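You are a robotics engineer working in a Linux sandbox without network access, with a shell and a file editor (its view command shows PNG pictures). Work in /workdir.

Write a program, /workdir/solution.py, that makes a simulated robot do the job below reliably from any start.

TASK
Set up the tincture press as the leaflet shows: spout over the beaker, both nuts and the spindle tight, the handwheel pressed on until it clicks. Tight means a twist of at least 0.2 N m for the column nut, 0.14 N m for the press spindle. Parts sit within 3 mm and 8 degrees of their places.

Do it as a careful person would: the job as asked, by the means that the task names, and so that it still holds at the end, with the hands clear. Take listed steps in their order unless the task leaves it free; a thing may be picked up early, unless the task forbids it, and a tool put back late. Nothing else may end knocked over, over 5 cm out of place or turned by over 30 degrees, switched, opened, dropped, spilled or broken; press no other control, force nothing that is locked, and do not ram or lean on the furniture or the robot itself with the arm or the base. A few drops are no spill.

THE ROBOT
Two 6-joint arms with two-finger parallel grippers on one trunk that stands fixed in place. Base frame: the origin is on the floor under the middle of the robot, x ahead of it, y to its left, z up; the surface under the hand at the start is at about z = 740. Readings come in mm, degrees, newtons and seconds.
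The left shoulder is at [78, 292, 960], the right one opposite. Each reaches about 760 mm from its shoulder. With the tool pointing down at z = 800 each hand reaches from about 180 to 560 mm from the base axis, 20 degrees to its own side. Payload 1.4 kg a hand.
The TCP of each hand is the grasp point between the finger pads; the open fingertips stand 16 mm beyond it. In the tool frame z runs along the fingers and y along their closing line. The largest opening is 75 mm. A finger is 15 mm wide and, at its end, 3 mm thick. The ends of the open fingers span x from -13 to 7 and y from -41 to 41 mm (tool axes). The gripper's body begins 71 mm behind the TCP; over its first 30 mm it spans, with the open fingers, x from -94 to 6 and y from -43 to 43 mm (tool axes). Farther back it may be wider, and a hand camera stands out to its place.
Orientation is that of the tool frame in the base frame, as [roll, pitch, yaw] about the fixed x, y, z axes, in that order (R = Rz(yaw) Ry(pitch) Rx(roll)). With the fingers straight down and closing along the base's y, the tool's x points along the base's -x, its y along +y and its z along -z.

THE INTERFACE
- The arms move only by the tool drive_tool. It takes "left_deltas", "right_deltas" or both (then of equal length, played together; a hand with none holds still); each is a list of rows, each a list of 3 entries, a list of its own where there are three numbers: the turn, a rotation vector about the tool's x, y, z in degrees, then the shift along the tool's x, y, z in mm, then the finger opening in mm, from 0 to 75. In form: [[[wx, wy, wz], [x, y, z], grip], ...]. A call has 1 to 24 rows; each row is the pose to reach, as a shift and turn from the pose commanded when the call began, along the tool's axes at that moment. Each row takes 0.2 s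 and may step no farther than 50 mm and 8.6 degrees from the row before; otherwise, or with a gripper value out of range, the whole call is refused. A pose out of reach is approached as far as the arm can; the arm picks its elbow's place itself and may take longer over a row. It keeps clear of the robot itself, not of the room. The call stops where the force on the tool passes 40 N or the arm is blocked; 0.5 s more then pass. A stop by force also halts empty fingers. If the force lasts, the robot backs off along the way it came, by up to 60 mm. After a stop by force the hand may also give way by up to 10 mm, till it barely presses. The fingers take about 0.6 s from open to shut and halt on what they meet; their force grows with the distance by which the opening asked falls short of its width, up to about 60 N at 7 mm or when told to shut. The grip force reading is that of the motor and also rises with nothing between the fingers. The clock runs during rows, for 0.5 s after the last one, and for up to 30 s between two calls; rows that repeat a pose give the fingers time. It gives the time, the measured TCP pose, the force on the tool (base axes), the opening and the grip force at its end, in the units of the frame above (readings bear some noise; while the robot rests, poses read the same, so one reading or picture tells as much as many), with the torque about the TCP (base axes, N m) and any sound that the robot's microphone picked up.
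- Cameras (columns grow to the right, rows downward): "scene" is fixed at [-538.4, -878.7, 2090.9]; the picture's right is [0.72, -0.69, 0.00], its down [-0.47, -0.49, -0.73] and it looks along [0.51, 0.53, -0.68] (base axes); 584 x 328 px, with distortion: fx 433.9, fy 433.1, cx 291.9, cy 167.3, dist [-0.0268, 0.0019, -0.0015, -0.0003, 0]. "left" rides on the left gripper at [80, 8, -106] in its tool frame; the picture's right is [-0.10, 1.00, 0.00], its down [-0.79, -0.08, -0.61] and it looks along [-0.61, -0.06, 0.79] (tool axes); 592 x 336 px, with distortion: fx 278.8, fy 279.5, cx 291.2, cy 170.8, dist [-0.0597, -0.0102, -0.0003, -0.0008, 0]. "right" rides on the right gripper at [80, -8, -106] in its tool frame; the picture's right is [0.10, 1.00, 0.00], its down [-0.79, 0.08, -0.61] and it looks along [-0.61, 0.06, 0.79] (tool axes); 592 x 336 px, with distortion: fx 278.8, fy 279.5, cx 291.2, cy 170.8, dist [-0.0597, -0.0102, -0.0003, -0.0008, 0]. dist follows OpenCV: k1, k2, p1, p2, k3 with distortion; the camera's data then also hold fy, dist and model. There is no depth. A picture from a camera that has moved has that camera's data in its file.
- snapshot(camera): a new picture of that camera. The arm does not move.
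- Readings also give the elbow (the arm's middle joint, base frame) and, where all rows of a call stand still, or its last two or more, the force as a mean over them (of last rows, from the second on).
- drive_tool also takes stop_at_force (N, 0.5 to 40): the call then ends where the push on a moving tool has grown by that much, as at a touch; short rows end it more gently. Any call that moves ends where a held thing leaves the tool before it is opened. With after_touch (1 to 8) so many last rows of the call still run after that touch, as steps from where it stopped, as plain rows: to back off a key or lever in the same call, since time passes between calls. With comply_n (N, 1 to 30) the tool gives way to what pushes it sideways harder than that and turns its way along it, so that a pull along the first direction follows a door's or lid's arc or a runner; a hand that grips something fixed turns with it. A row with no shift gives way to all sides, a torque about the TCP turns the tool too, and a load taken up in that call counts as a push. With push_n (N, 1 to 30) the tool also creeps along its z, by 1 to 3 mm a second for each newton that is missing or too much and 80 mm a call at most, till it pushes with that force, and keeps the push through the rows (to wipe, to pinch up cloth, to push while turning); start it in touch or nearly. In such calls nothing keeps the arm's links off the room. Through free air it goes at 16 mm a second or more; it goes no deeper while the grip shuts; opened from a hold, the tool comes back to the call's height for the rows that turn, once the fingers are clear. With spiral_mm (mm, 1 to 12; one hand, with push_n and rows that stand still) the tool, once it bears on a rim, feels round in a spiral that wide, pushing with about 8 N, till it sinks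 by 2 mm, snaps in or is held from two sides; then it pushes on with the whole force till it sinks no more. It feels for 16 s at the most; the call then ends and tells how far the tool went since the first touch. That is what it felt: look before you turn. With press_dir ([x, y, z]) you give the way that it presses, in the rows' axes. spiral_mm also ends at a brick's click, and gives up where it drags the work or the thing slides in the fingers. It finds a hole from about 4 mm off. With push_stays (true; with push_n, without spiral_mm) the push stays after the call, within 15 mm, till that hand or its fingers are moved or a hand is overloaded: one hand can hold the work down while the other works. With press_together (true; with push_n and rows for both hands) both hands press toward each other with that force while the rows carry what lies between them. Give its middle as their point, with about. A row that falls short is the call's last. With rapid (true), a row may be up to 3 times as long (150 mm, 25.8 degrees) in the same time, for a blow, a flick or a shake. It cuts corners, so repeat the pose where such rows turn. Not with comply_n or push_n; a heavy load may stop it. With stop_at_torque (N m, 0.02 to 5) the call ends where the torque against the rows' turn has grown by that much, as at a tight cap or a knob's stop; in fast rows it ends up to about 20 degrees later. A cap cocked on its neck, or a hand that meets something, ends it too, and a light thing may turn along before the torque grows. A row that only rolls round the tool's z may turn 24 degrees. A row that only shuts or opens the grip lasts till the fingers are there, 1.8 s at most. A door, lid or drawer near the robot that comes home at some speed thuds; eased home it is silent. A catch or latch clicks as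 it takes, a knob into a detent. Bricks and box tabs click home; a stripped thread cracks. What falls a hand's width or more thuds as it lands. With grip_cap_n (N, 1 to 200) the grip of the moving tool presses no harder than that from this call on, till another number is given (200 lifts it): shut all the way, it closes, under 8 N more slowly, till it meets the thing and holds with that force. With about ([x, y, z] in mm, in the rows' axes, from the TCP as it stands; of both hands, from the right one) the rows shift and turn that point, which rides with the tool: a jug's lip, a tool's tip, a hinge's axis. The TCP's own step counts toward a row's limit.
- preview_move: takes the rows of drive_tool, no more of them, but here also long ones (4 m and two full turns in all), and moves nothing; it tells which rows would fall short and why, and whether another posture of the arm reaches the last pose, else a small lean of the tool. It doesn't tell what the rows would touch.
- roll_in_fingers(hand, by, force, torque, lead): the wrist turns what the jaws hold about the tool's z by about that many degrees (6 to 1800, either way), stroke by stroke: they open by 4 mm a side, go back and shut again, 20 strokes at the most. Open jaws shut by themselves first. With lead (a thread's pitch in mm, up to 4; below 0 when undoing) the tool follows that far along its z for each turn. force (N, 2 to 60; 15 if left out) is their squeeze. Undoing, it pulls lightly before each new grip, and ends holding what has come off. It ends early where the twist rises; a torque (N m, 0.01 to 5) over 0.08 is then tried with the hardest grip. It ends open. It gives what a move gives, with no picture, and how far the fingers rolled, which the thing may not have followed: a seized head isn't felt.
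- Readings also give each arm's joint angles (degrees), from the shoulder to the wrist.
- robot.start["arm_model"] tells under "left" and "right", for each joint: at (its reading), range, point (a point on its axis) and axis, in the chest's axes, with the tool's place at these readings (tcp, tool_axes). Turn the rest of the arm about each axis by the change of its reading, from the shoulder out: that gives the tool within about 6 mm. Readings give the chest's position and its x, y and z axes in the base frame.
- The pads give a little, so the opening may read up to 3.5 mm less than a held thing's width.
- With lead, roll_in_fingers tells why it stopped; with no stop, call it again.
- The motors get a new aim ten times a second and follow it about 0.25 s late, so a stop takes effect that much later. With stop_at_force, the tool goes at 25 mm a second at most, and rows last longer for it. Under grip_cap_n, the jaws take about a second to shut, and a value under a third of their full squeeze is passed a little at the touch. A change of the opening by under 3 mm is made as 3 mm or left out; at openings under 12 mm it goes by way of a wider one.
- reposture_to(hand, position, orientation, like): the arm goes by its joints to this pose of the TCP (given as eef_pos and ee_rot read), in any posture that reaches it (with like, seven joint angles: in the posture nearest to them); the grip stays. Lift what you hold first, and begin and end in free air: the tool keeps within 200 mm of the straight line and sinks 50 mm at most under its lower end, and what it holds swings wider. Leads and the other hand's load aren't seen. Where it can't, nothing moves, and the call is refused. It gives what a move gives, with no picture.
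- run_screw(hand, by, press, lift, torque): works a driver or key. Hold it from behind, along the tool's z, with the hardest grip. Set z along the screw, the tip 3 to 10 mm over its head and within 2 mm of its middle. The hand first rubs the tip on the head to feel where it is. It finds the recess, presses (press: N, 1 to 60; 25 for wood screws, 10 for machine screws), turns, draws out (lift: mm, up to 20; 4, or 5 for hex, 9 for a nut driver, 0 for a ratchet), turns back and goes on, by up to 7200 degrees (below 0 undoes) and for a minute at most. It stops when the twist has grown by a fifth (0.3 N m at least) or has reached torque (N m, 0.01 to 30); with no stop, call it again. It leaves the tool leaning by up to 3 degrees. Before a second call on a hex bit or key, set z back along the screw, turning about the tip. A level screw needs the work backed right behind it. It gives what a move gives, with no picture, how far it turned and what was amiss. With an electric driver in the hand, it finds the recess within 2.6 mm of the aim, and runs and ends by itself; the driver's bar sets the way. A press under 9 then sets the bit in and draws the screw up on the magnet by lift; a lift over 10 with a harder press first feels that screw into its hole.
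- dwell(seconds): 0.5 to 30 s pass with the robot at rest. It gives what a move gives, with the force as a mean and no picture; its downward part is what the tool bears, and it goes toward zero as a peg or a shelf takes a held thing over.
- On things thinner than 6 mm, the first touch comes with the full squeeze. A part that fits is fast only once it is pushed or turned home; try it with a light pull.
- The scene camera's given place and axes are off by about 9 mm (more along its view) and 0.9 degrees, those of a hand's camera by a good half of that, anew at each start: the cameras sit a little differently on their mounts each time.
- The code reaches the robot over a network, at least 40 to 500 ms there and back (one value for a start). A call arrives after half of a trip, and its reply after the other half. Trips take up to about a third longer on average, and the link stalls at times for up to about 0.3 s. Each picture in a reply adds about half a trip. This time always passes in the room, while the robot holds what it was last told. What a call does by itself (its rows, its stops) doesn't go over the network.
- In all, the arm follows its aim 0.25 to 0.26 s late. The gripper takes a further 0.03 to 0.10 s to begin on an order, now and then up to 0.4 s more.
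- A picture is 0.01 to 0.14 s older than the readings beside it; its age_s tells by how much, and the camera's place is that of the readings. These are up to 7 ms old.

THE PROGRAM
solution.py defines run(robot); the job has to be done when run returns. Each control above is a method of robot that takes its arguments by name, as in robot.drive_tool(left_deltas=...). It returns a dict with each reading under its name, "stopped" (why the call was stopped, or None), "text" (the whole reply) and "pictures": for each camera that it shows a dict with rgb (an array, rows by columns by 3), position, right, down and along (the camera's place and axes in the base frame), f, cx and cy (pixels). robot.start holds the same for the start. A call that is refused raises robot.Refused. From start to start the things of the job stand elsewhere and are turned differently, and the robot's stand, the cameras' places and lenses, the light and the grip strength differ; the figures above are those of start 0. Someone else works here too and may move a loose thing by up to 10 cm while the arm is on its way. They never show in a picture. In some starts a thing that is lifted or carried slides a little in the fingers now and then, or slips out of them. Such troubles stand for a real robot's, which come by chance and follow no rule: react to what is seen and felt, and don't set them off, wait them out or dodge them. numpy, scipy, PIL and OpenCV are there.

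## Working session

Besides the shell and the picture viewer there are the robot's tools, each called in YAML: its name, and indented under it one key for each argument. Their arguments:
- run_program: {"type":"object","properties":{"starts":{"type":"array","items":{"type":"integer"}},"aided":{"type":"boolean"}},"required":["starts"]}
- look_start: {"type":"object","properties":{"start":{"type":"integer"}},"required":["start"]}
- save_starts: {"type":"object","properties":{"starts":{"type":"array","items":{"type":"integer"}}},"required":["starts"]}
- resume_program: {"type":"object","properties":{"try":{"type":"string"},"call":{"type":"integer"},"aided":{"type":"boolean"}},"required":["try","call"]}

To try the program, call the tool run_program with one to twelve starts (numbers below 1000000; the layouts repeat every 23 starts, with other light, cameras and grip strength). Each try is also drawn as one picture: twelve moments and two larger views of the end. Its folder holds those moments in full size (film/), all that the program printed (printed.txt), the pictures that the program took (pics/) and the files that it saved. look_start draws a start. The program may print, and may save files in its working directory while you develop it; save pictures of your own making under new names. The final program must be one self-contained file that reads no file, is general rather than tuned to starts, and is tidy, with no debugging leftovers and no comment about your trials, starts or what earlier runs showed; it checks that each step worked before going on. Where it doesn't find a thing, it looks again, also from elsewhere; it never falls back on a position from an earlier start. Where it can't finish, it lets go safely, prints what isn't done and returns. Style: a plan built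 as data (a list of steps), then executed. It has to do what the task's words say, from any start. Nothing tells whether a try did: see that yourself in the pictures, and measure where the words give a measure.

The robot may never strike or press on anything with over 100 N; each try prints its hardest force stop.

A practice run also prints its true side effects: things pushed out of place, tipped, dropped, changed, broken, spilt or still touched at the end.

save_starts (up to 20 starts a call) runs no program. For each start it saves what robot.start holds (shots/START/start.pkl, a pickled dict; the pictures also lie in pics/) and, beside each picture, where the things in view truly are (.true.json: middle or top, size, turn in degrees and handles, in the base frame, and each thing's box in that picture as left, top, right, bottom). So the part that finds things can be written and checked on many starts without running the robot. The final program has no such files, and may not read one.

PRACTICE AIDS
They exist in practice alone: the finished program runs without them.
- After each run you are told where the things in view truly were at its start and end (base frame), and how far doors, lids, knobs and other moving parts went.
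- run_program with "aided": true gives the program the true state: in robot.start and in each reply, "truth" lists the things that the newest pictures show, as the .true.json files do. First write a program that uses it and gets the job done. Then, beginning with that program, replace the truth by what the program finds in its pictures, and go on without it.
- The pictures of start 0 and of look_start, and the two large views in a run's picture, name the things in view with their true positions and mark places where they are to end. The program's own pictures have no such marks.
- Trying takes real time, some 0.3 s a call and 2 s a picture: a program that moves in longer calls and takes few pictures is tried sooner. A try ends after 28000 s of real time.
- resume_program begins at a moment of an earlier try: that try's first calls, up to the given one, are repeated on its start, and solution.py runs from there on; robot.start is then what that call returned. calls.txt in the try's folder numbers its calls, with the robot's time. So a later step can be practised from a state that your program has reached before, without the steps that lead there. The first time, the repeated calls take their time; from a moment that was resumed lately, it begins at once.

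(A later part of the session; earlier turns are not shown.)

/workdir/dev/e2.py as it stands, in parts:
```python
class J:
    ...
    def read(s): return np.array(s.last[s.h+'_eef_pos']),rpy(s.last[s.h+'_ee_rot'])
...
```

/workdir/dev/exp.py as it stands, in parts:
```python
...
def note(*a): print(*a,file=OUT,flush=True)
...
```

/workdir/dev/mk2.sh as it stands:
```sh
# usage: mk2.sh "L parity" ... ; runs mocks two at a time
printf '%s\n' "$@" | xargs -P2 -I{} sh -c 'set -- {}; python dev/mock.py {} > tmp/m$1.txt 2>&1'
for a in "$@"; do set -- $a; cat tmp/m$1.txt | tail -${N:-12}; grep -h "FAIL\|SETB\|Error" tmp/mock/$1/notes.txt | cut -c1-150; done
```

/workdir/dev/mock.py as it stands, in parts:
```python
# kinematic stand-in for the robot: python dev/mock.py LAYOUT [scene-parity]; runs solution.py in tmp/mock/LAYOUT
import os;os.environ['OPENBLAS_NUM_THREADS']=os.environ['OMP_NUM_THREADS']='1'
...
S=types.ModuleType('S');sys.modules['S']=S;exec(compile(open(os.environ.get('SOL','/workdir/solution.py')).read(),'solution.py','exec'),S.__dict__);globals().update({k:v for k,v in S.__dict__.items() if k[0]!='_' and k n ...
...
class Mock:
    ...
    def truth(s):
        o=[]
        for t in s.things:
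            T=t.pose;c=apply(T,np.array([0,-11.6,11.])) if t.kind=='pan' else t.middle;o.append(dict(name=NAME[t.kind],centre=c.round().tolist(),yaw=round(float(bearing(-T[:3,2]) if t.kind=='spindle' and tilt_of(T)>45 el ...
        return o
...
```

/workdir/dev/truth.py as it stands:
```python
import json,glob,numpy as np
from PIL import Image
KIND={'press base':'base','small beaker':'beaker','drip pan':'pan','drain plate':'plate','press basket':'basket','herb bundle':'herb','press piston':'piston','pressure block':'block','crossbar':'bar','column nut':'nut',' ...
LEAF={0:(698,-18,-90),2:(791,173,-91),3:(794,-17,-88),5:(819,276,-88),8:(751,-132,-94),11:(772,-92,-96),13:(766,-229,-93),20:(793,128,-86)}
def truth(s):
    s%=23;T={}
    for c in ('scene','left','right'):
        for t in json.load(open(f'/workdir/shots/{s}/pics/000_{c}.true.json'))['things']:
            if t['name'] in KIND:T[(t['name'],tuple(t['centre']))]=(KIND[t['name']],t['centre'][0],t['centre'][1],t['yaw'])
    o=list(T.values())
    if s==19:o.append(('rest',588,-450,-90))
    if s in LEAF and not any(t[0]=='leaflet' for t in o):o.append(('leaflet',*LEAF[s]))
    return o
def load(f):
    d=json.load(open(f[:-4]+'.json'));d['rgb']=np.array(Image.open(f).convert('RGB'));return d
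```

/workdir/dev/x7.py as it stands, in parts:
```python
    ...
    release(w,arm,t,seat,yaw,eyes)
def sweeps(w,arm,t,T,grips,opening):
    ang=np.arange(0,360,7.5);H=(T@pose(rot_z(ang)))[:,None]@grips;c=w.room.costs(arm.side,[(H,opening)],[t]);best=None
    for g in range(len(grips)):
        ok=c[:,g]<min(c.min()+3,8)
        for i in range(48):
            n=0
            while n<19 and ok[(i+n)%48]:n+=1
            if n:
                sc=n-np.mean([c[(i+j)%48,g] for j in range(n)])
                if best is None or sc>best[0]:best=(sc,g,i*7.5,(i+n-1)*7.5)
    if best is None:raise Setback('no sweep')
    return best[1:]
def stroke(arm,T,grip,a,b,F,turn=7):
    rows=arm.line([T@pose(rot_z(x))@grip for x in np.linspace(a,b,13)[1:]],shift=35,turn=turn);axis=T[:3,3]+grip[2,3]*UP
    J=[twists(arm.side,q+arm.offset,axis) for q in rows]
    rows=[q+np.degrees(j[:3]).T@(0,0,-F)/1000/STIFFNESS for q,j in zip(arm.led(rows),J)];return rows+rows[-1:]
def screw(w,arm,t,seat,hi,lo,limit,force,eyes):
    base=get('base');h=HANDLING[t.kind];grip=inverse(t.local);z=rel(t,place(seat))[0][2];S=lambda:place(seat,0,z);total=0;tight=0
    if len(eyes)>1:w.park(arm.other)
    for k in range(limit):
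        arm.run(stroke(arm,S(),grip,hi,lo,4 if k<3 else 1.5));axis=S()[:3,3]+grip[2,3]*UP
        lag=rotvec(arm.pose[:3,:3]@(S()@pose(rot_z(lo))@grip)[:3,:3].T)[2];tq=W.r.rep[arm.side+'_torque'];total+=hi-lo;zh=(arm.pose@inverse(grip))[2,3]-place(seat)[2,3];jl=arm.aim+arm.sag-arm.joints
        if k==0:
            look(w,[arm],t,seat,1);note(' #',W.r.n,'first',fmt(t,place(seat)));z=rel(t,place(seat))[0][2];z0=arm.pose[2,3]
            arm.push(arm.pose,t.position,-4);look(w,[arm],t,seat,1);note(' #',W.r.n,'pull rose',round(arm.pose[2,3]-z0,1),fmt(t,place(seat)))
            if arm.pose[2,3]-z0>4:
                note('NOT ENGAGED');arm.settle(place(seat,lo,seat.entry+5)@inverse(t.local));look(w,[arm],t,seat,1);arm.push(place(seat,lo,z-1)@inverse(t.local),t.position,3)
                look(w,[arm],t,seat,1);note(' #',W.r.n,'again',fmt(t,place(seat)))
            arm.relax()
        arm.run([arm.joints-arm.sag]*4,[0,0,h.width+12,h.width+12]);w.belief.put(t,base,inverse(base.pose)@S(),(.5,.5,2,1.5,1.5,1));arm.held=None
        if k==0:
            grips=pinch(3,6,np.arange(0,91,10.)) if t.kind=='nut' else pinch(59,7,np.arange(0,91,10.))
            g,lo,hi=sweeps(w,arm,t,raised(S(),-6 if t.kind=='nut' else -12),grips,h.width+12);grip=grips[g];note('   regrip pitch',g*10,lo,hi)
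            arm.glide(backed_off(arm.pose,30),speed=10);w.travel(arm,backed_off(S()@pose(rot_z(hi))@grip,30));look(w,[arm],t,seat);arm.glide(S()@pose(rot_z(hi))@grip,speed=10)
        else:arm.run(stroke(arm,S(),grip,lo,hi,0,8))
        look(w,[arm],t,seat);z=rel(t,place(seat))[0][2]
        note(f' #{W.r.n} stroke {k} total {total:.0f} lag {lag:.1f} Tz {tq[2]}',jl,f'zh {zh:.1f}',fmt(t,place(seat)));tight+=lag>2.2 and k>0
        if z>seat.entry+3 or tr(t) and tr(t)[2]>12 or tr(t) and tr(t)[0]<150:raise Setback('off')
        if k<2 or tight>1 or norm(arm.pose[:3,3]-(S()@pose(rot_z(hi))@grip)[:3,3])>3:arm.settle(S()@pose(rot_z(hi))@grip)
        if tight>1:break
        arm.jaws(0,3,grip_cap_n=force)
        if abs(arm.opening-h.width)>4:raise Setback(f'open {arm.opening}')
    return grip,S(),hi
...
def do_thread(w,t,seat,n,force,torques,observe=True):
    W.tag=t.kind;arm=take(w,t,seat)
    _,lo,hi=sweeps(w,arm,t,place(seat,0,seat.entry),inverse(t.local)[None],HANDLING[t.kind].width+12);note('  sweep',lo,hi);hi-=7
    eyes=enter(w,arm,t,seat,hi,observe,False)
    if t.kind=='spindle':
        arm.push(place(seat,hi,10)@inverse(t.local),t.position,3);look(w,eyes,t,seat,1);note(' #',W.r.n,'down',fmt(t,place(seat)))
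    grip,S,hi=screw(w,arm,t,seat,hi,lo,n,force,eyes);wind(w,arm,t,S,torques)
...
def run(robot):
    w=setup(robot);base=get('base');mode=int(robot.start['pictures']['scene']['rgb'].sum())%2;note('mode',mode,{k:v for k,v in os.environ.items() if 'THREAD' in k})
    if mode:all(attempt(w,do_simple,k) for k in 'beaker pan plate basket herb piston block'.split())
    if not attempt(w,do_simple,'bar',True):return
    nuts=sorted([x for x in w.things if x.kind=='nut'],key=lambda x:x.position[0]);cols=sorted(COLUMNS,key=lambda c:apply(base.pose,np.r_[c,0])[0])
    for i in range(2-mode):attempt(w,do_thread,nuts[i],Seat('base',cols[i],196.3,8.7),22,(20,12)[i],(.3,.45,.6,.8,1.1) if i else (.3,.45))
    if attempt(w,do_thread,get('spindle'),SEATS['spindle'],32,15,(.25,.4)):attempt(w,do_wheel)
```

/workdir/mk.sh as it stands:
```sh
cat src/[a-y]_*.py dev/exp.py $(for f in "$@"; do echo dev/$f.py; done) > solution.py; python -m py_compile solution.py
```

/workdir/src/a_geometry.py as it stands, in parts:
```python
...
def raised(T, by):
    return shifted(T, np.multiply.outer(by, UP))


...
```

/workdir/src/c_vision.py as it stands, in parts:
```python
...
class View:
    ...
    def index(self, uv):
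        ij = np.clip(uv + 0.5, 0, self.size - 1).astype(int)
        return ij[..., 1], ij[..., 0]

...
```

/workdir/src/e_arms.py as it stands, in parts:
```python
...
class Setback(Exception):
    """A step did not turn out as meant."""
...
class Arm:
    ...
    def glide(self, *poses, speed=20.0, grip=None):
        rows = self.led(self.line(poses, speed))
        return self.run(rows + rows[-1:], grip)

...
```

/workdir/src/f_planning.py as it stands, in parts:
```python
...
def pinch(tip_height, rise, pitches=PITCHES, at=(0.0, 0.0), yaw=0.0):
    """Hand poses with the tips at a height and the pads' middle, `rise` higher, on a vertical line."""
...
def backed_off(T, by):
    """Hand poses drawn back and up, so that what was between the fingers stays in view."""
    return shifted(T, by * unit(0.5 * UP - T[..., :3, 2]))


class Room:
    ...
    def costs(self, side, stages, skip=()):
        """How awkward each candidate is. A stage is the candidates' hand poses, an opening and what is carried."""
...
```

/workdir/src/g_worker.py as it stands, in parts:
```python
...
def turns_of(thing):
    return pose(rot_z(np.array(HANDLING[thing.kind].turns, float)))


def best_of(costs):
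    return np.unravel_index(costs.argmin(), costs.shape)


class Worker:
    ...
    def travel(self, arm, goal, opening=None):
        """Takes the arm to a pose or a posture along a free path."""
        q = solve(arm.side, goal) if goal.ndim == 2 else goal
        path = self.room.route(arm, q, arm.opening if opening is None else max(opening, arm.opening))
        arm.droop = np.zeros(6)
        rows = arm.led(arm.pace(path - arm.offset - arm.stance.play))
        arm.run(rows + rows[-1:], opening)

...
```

```bash
cd /workdir && python - <<'E'
p='dev/mock.py';s=open(p).read()
s=s.replace("                for t in s.things:\n                    hit=","                for t in sorted(s.things,key=lambda t:t.kind in('base','bar')):\n                    hit=")
open(p,'w').write(s)
p='dev/x7.py';s=open(p).read()
a=s.index('def sweeps(');b=s.index('def stroke(')
s=s[:a]+'''def sweeps(w,arm,t,T,grips,opening,rise=0):
    H=(T@turns_of(t))[:,None]@grips;c=w.room.costs(arm.side,[(H,opening),(raised(H,-8),opening)][:1],[t]);e=w.room.costs(arm.side,[(x,opening) for x in (raised(H,rise),backed_off(H,15),backed_off(H,32))],[t])
    if np.isinf((c+e).min()):raise Setback('no sweep')
    ok=c<c.min()+3;n=np.cumprod([np.roll(ok,k,0) for k in range(19)],0).sum(0);i,g=best_of(c+e-n)
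    return g,(i-n[i,g]+1)*7.5,i*7.5
'''+s[b:]
s=s.replace("HANDLING[t.kind].width+12);note('  sweep',lo,hi);hi-=7","HANDLING[t.kind].width+12,18);note('  sweep',lo,hi)")
s=s.replace("            arm.glide(backed_off(arm.pose,30),speed=10);w.travel(","            arm.run(stroke(arm,S(),old,*back,0,8));arm.glide(backed_off(arm.pose,30),speed=10);w.travel(")
s=s.replace("            grips=pinch(3,6,","            old,back=grip,(lo,hi);grips=pinch(3,6,")
open(p,'w').write(s)
E
sh mk.sh x7; sh dev/mk2.sh "0 1" "6 0" "7 0" "13 0" "8 0" "14 0"; grep -h "sweep\|regrip" tmp/mock/{0,6,7,13,8,14}/notes.txt | tr -s ' \n' ' '
```

```text
  [276 nut] touch bar nut -8.5
L0 t 1424 calls 679 pics 227 cpu 33 not home: ['nut', 'nut', 'spindle']
L6 t 1392 calls 621 pics 186 cpu 21 not home: ['beaker', 'pan', 'plate', 'basket', 'herb', 'piston', 'block', 'nut', 'nut', 'spindle']
L7 t 1404 calls 624 pics 186 cpu 20 not home: ['beaker', 'pan', 'plate', 'basket', 'herb', 'piston', 'block', 'nut', 'nut', 'spindle']
L13 t 1434 calls 637 pics 190 cpu 26 not home: ['beaker', 'pan', 'plate', 'basket', 'herb', 'piston', 'block', 'nut', 'nut', 'spindle']
  [245 nut] touch bar nut -3.6
L8 t 1449 calls 659 pics 192 cpu 21 not home: ['beaker', 'pan', 'plate', 'basket', 'herb', 'piston', 'block', 'nut', 'nut', 'spindle']
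  [91 nut] touch bar nut -3.9
L14 t 1609 calls 708 pics 198 cpu 24 not home: ['beaker', 'pan', 'plate', 'basket', 'herb', 'piston', 'block', 'nut', 'nut', 'spindle']
 sweep 180.0 240.0 regrip pitch 80 -82.5 45.0 sweep 210.0 345.0 regrip pitch 30 202.5 337.5 sweep 0.0 135.0 regrip pitch 20 0.0 135.0 sweep -82.5 52.5 regrip pitch 30 30.0 165.0 sweep 45.0 142.5 regrip pitch 40 30.0 165.0 sweep -15.0 30.0 regrip pitch 20 180.0 315.0 sweep -60.0 75.0 regrip pitch 30 217.5 352.5 sweep 232.5 337.5 regrip pitch 30 217.5 352.5 sweep 217.5 352.5 regrip pitch 20 105.0 240.0 sweep 217.5 352.5 regrip pitch 20 112.5 247.5 sweep 142.5 270.0 regrip pitch 30 120.0 255.0 sweep 30.0 165.0 regrip pitch 20 105.0 240.0 sweep 150.0 232.5 regrip pitch 40 142.5 240.0 sweep 127.5 255.0 regrip pitch 60 120.0 255.0 sweep 180.0 285.0 regrip pitch 60 82.5 217.5 sweep 7.5 97.5 regrip pitch 70 37.5 157.5 sweep 30.0 150.0 regrip pitch 70 30.0 157.5 
```

run_program:
  starts: [0,23,7,6,13,8,14]
  aided: true

```text
start 0: the program ran to its end; ended at 1686 s after 720 calls; force stops 0; side effects: tp wheel is still touched; picture: runs/017_start0/film.png
truly, at the start (base frame, mm): press base middle [457.0, 246.0, 842.0], turned 73.0 degrees; small beaker middle [417.0, -218.0, 760.0], turned -19.0 degrees; drip pan middle [329.0, 490.0, 751.0], turned 174.0 degrees; drain plate middle [221.0, 49.0, 745.0], turned 31.0 degrees; press basket middle [230.0, 414.0, 775.0], turned 6.0 degrees; herb bundle middle [205.0, 248.0, 764.0], turned 132.0 degrees; press piston middle [289.0, 238.0, 755.0], turned 96.0 degrees; pressure block middle [449.0, 415.0, 752.0], turned 32.0 degrees; crossbar middle [377.0, -53.0, 751.0], turned 107.0 degrees; column nut middle [459.0, -140.0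, 747.0], turned -107.0 degrees; column nut middle [492.0, -78.0, 747.0], turned 166.0 degrees; press spindle middle [499.0, -317.0, 751.0], turned -51.0 degrees; handwheel middle [542.0, -163.0, 749.0], turned -32.0 degrees; screw rest middle [388.0, -300.0, 757.0], turned -90.0 degrees; cleaning cloth middle [383.0, -692.0, 921.0], its own corners [[313.0, -614.0, 913.0], [309.0, -624.0, 919.0], [294.0, -632.0, 922.0], [318.0, -613.0, 929.0]], 27% lying open; watering can middle [628.0, -700.0, 1061.0], turned 0.0 degrees
truly, at the end (base frame, mm): press base middle [448.0, 247.0, 846.0], turned 73.0 degrees; small beaker middle [417.0, -218.0, 760.0], turned -19.0 degrees; drip pan middle [329.0, 490.0, 751.0], turned 174.0 degrees; drain plate middle [221.0, 49.0, 745.0], turned 31.0 degrees; press basket middle [230.0, 414.0, 775.0], turned 6.0 degrees; herb bundle middle [205.0, 248.0, 764.0], turned 132.0 degrees; press piston middle [289.0, 238.0, 755.0], turned 96.0 degrees; pressure block middle [449.0, 415.0, 752.0], turned 32.0 degrees; crossbar middle [423.0, 255.0, 931.0], turned -107.0 degrees; column nut middle [402.0, 186.0, 945.0], turned -41.0 degrees; column nut middle [443.0, 324.0, 945.0], turned 150.0 degrees; press spindle middle [422.0, 255.0, 948.0], turned -66.0 degrees; handwheel middle [420.0, 255.0, 987.0], turned 6.0 degrees; leaflet middle [698.0, -18.0, 873.0], turned -90.0 degrees
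EXC

start 23: the program ran to its end; ended at 1719 s after 683 calls; force stops 0; side effects: none; picture: runs/017_start23/film.png
truly, at the start (base frame, mm): press base middle [457.0, 246.0, 842.0], turned 73.0 degrees; small beaker middle [417.0, -218.0, 760.0], turned -19.0 degrees; drip pan middle [329.0, 490.0, 751.0], turned 174.0 degrees; drain plate middle [221.0, 49.0, 745.0], turned 31.0 degrees; press basket middle [230.0, 414.0, 775.0], turned 6.0 degrees; herb bundle middle [205.0, 248.0, 764.0], turned 132.0 degrees; press piston middle [289.0, 238.0, 755.0], turned 96.0 degrees; pressure block middle [449.0, 415.0, 752.0], turned 32.0 degrees; crossbar middle [377.0, -53.0, 751.0], turned 107.0 degrees; column nut middle [459.0, -140.0, 747.0], turned -107.0 degrees; column nut middle [492.0, -78.0, 747.0], turned 166.0 degrees; press spindle middle [499.0, -317.0, 751.0], turned -51.0 degrees; handwheel middle [542.0, -163.0, 749.0], turned -32.0 degrees; screw rest middle [388.0, -300.0, 757.0], turned -90.0 degrees; cleaning cloth middle [383.0, -692.0, 921.0], its own corners [[313.0, -614.0, 913.0], [309.0, -624.0, 919.0], [294.0, -632.0, 922.0], [318.0, -613.0, 929.0]], 27% lying open; watering can middle [628.0, -700.0, 1061.0], turned 0.0 degrees
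truly, at the end (base frame, mm): press base middle [461.0, 236.0, 842.0], turned 66.0 degrees; small beaker middle [417.0, -218.0, 760.0], turned -19.0 degrees; drip pan middle [329.0, 490.0, 751.0], turned 174.0 degrees; drain plate middle [221.0, 49.0, 745.0], turned 31.0 degrees; press basket middle [230.0, 414.0, 775.0], turned 6.0 degrees; herb bundle middle [205.0, 248.0, 764.0], turned 132.0 degrees; press piston middle [289.0, 238.0, 755.0], turned 96.0 degrees; pressure block middle [449.0, 415.0, 752.0], turned 32.0 degrees; crossbar middle [441.0, 245.0, 929.0], turned -113.0 degrees; column nut middle [412.0, 179.0, 943.0], turned -51.0 degrees; column nut middle [470.0, 311.0, 943.0], turned -105.0 degrees; press spindle middle [441.0, 245.0, 946.0], turned -141.0 degrees; handwheel middle [349.0, 264.0, 749.0], turned 82.0 degrees; leaflet middle [698.0, -18.0, 873.0], turned -90.0 degrees

start 7: the program ran to its end; ended at 694 s after 284 calls; force stops 0; side effects: none; picture: runs/017_start7/film.png
truly, at the start (base frame, mm): press base middle [431.0, -457.0, 842.0], turned 43.0 degrees; small beaker middle [407.0, -268.0, 760.0], turned 124.0 degrees; drip pan middle [694.0, -313.0, 751.0], turned -39.0 degrees; drain plate middle [764.0, -200.0, 745.0], turned 55.0 degrees; press basket middle [637.0, -213.0, 775.0], turned 130.0 degrees; herb bundle middle [534.0, -302.0, 764.0], turned -48.0 degrees; press piston middle [450.0, -91.0, 755.0], turned -17.0 degrees; pressure block middle [554.0, -194.0, 752.0], turned 45.0 degrees; crossbar middle [240.0, -749.0, 751.0], turned 40.0 degrees; column nut middle [491.0, -582.0, 747.0], turned 86.0 degrees; column nut middle [285.0, -526.0, 747.0], turned -108.0 degrees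; press spindle middle [425.0, -632.0, 751.0], turned -136.0 degrees; handwheel middle [259.0, -362.0, 749.0], turned -36.0 degrees; screw rest middle [168.0, -663.0, 757.0], turned -135.0 degrees
truly, at the end (base frame, mm): press base middle [429.0, -457.0, 842.0], turned 44.0 degrees; small beaker middle [459.0, -489.0, 782.0], turned 75.0 degrees; drip pan middle [694.0, -313.0, 751.0], turned -39.0 degrees; drain plate middle [764.0, -200.0, 745.0], turned 55.0 degrees; press basket middle [637.0, -213.0, 775.0], turned 130.0 degrees; herb bundle middle [534.0, -302.0, 764.0], turned -48.0 degrees; press piston middle [450.0, -91.0, 755.0], turned -17.0 degrees; pressure block middle [554.0, -194.0, 752.0], turned 45.0 degrees; crossbar middle [413.0, -441.0, 929.0], turned -136.0 degrees; column nut middle [491.0, -582.0, 747.0], turned 86.0 degrees; column nut middle [362.0, -492.0, 943.0], turned 66.0 degrees; press spindle middle [413.0, -441.0, 966.0], turned 100.0 degrees; handwheel middle [259.0, -362.0, 749.0], turned -36.0 degrees; leaflet middle [617.0, -675.0, 873.0], turned -141.0 degrees; screw rest middle [168.0, -663.0, 757.0], turned -135.0 degrees

start 6: the program ran to its end; ended at 104 s after 74 calls; force stops 0; side effects: none; picture: runs/017_start6/film.png
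truly, at the start (base frame, mm): press base middle [456.0, -224.0, 842.0], turned -92.0 degrees; small beaker middle [319.0, -277.0, 760.0], turned 102.0 degrees; drip pan middle [288.0, -17.0, 751.0], turned -2.0 degrees; drain plate middle [390.0, -24.0, 745.0], turned 71.0 degrees; press basket middle [311.0, -125.0, 775.0], turned -125.0 degrees; herb bundle middle [431.0, 301.0, 764.0], turned -116.0 degrees; press piston middle [484.0, 94.0, 755.0], turned 105.0 degrees; pressure block middle [230.0, -182.0, 752.0], turned 180.0 degrees; crossbar middle [643.0, -544.0, 751.0], turned 157.0 degrees; column nut middle [589.0, -201.0, 747.0], turned -50.0 degrees; column nut middle [581.0, -285.0, 747.0], turned 37.0 degrees; press spindle middle [288.0, -357.0, 751.0], turned -139.0 degrees; handwheel middle [334.0, -458.0, 749.0], turned 54.0 degrees; screw rest middle [438.0, -550.0, 757.0], turned -90.0 degrees
truly, at the end (base frame, mm): press base middle [456.0, -224.0, 842.0], turned -92.0 degrees; small beaker middle [319.0, -277.0, 760.0], turned 102.0 degrees; drip pan middle [288.0, -17.0, 751.0], turned -2.0 degrees; drain plate middle [390.0, -24.0, 745.0], turned 71.0 degrees; press basket middle [311.0, -125.0, 775.0], turned -125.0 degrees; herb bundle middle [431.0, 301.0, 764.0], turned -116.0 degrees; press piston middle [484.0, 94.0, 755.0], turned 105.0 degrees; pressure block middle [230.0, -182.0, 752.0], turned 180.0 degrees; crossbar middle [478.0, -225.0, 945.0], turned -92.0 degrees; column nut middle [589.0, -201.0, 747.0], turned -50.0 degrees; press spindle middle [288.0, -357.0, 751.0], turned -139.0 degrees; handwheel middle [334.0, -458.0, 749.0], turned 54.0 degrees; leaflet middle [762.0, -191.0, 873.0], turned -94.0 degrees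; screw rest middle [438.0, -550.0, 757.0], turned -90.0 degrees

start 13: the program ran to its end; ended at 793 s after 349 calls; force stops 0; side effects: none; picture: runs/017_start13/film.png
truly, at the start (base frame, mm): press base middle [411.0, -191.0, 842.0], turned 167.0 degrees; small beaker middle [244.0, -167.0, 760.0], turned -49.0 degrees; drip pan middle [279.0, 30.0, 751.0], turned 14.0 degrees; drain plate middle [361.0, 210.0, 745.0], turned 10.0 degrees; press basket middle [475.0, 147.0, 775.0], turned 142.0 degrees; herb bundle middle [579.0, 172.0, 764.0], turned 86.0 degrees; press piston middle [632.0, 88.0, 755.0], turned -73.0 degrees; pressure block middle [573.0, -78.0, 752.0], turned 72.0 degrees; crossbar middle [471.0, -354.0, 751.0], turned 178.0 degrees; column nut middle [581.0, -210.0, 747.0], turned 166.0 degrees; column nut middle [248.0, -410.0, 747.0], turned 1.0 degrees; press spindle middle [313.0, -334.0, 751.0], turned -22.0 degrees; handwheel middle [316.0, -566.0, 749.0], turned -92.0 degrees; screw rest middle [438.0, -550.0, 757.0], turned -90.0 degrees
truly, at the end (base frame, mm): press base middle [410.0, -191.0, 842.0], turned 167.0 degrees; small beaker middle [244.0, -167.0, 760.0], turned -49.0 degrees; drip pan middle [279.0, 30.0, 751.0], turned 14.0 degrees; drain plate middle [361.0, 210.0, 745.0], turned 10.0 degrees; press basket middle [475.0, 147.0, 775.0], turned 142.0 degrees; herb bundle middle [579.0, 172.0, 764.0], turned 86.0 degrees; press piston middle [632.0, 88.0, 755.0], turned -73.0 degrees; pressure block middle [573.0, -78.0, 752.0], turned 72.0 degrees; crossbar middle [405.0, -212.0, 929.0], turned 167.0 degrees; column nut middle [465.0, -225.0, 947.0], turned 55.0 degrees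; column nut middle [335.0, -196.0, 943.0], turned 57.0 degrees; press spindle middle [434.0, -298.0, 751.0], turned 76.0 degrees; handwheel middle [316.0, -566.0, 749.0], turned -92.0 degrees; leaflet middle [766.0, -229.0, 873.0], turned -93.0 degrees; screw rest middle [438.0, -550.0, 757.0], turned -90.0 degrees

start 8: the program ran to its end; ended at 120 s after 92 calls; force stops 0; side effects: tp bar is still touched; picture: runs/017_start8/film.png
truly, at the start (base frame, mm): press base middle [483.0, -76.0, 842.0], turned -169.0 degrees; small beaker middle [265.0, -365.0, 760.0], turned -138.0 degrees; drip pan middle [399.0, 174.0, 751.0], turned 89.0 degrees; drain plate middle [355.0, 294.0, 745.0], turned 87.0 degrees; press basket middle [536.0, 345.0, 775.0], turned -160.0 degrees; herb bundle middle [284.0, -114.0, 764.0], turned 66.0 degrees; press piston middle [537.0, 152.0, 755.0], turned -118.0 degrees; pressure block middle [296.0, 88.0, 752.0], turned -105.0 degrees; crossbar middle [589.0, -502.0, 751.0], turned 36.0 degrees; column nut middle [355.0, -543.0, 747.0], turned -129.0 degrees; column nut middle [597.0, -246.0, 747.0], turned 3.0 degrees; press spindle middle [329.0, -289.0, 751.0], turned 19.0 degrees; handwheel middle [526.0, -252.0, 749.0], turned 74.0 degrees; screw rest middle [438.0, -450.0, 757.0], turned -90.0 degrees; leaflet middle [751.0, -132.0, 873.0], turned -94.0 degrees
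truly, at the end (base frame, mm): press base middle [483.0, -76.0, 842.0], turned -169.0 degrees; small beaker middle [265.0, -365.0, 760.0], turned -138.0 degrees; drip pan middle [399.0, 174.0, 751.0], turned 89.0 degrees; drain plate middle [355.0, 294.0, 745.0], turned 87.0 degrees; press basket middle [536.0, 345.0, 775.0], turned -160.0 degrees; herb bundle middle [284.0, -114.0, 764.0], turned 66.0 degrees; press piston middle [537.0, 152.0, 755.0], turned -118.0 degrees; pressure block middle [296.0, 88.0, 752.0], turned -105.0 degrees; crossbar middle [485.0, -98.0, 1001.0], turned 13.0 degrees; column nut middle [355.0, -543.0, 747.0], turned -129.0 degrees; column nut middle [597.0, -246.0, 747.0], turned 3.0 degrees; press spindle middle [329.0, -289.0, 751.0], turned 19.0 degrees; handwheel middle [526.0, -252.0, 749.0], turned 74.0 degrees; leaflet middle [751.0, -132.0, 873.0], turned -94.0 degrees; screw rest middle [438.0, -450.0, 757.0], turned -90.0 degrees
EXC

start 14: the program ran to its end; ended at 105 s after 56 calls; force stops 1, the hardest at 40 N; side effects: none; picture: runs/017_start14/film.png
truly, at the start (base frame, mm): press base middle [527.0, 39.0, 842.0], turned -124.0 degrees; small beaker middle [410.0, -248.0, 760.0], turned 136.0 degrees; drip pan middle [390.0, 437.0, 751.0], turned -169.0 degrees; drain plate middle [350.0, -41.0, 745.0], turned 23.0 degrees; press basket middle [664.0, 403.0, 775.0], turned 160.0 degrees; herb bundle middle [348.0, 214.0, 764.0], turned -136.0 degrees; press piston middle [573.0, 385.0, 755.0], turned 29.0 degrees; pressure block middle [520.0, 256.0, 752.0], turned 11.0 degrees; crossbar middle [452.0, -144.0, 751.0], turned -12.0 degrees; column nut middle [320.0, -143.0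, 747.0], turned 141.0 degrees; column nut middle [573.0, -117.0, 747.0], turned -86.0 degrees; press spindle middle [408.0, -427.0, 751.0], turned -26.0 degrees; handwheel middle [325.0, -301.0, 749.0], turned 60.0 degrees; screw rest middle [488.0, -300.0, 757.0], turned -90.0 degrees
truly, at the end (base frame, mm): press base middle [527.0, 39.0, 842.0], turned -124.0 degrees; small beaker middle [410.0, -248.0, 760.0], turned 136.0 degrees; drip pan middle [390.0, 437.0, 751.0], turned -169.0 degrees; drain plate middle [350.0, -41.0, 745.0], turned 23.0 degrees; press basket middle [664.0, 403.0, 775.0], turned 160.0 degrees; herb bundle middle [348.0, 214.0, 764.0], turned -136.0 degrees; press piston middle [573.0, 385.0, 755.0], turned 29.0 degrees; pressure block middle [520.0, 256.0, 752.0], turned 11.0 degrees; crossbar middle [349.0, 87.0, 751.0], turned 57.0 degrees; column nut middle [320.0, -143.0, 747.0], turned 141.0 degrees; column nut middle [573.0, -117.0, 747.0], turned -86.0 degrees; press spindle middle [408.0, -427.0, 751.0], turned -26.0 degrees; handwheel middle [325.0, -301.0, 749.0], turned 60.0 degrees; screw rest middle [488.0, -300.0, 757.0], turned -90.0 degrees
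```

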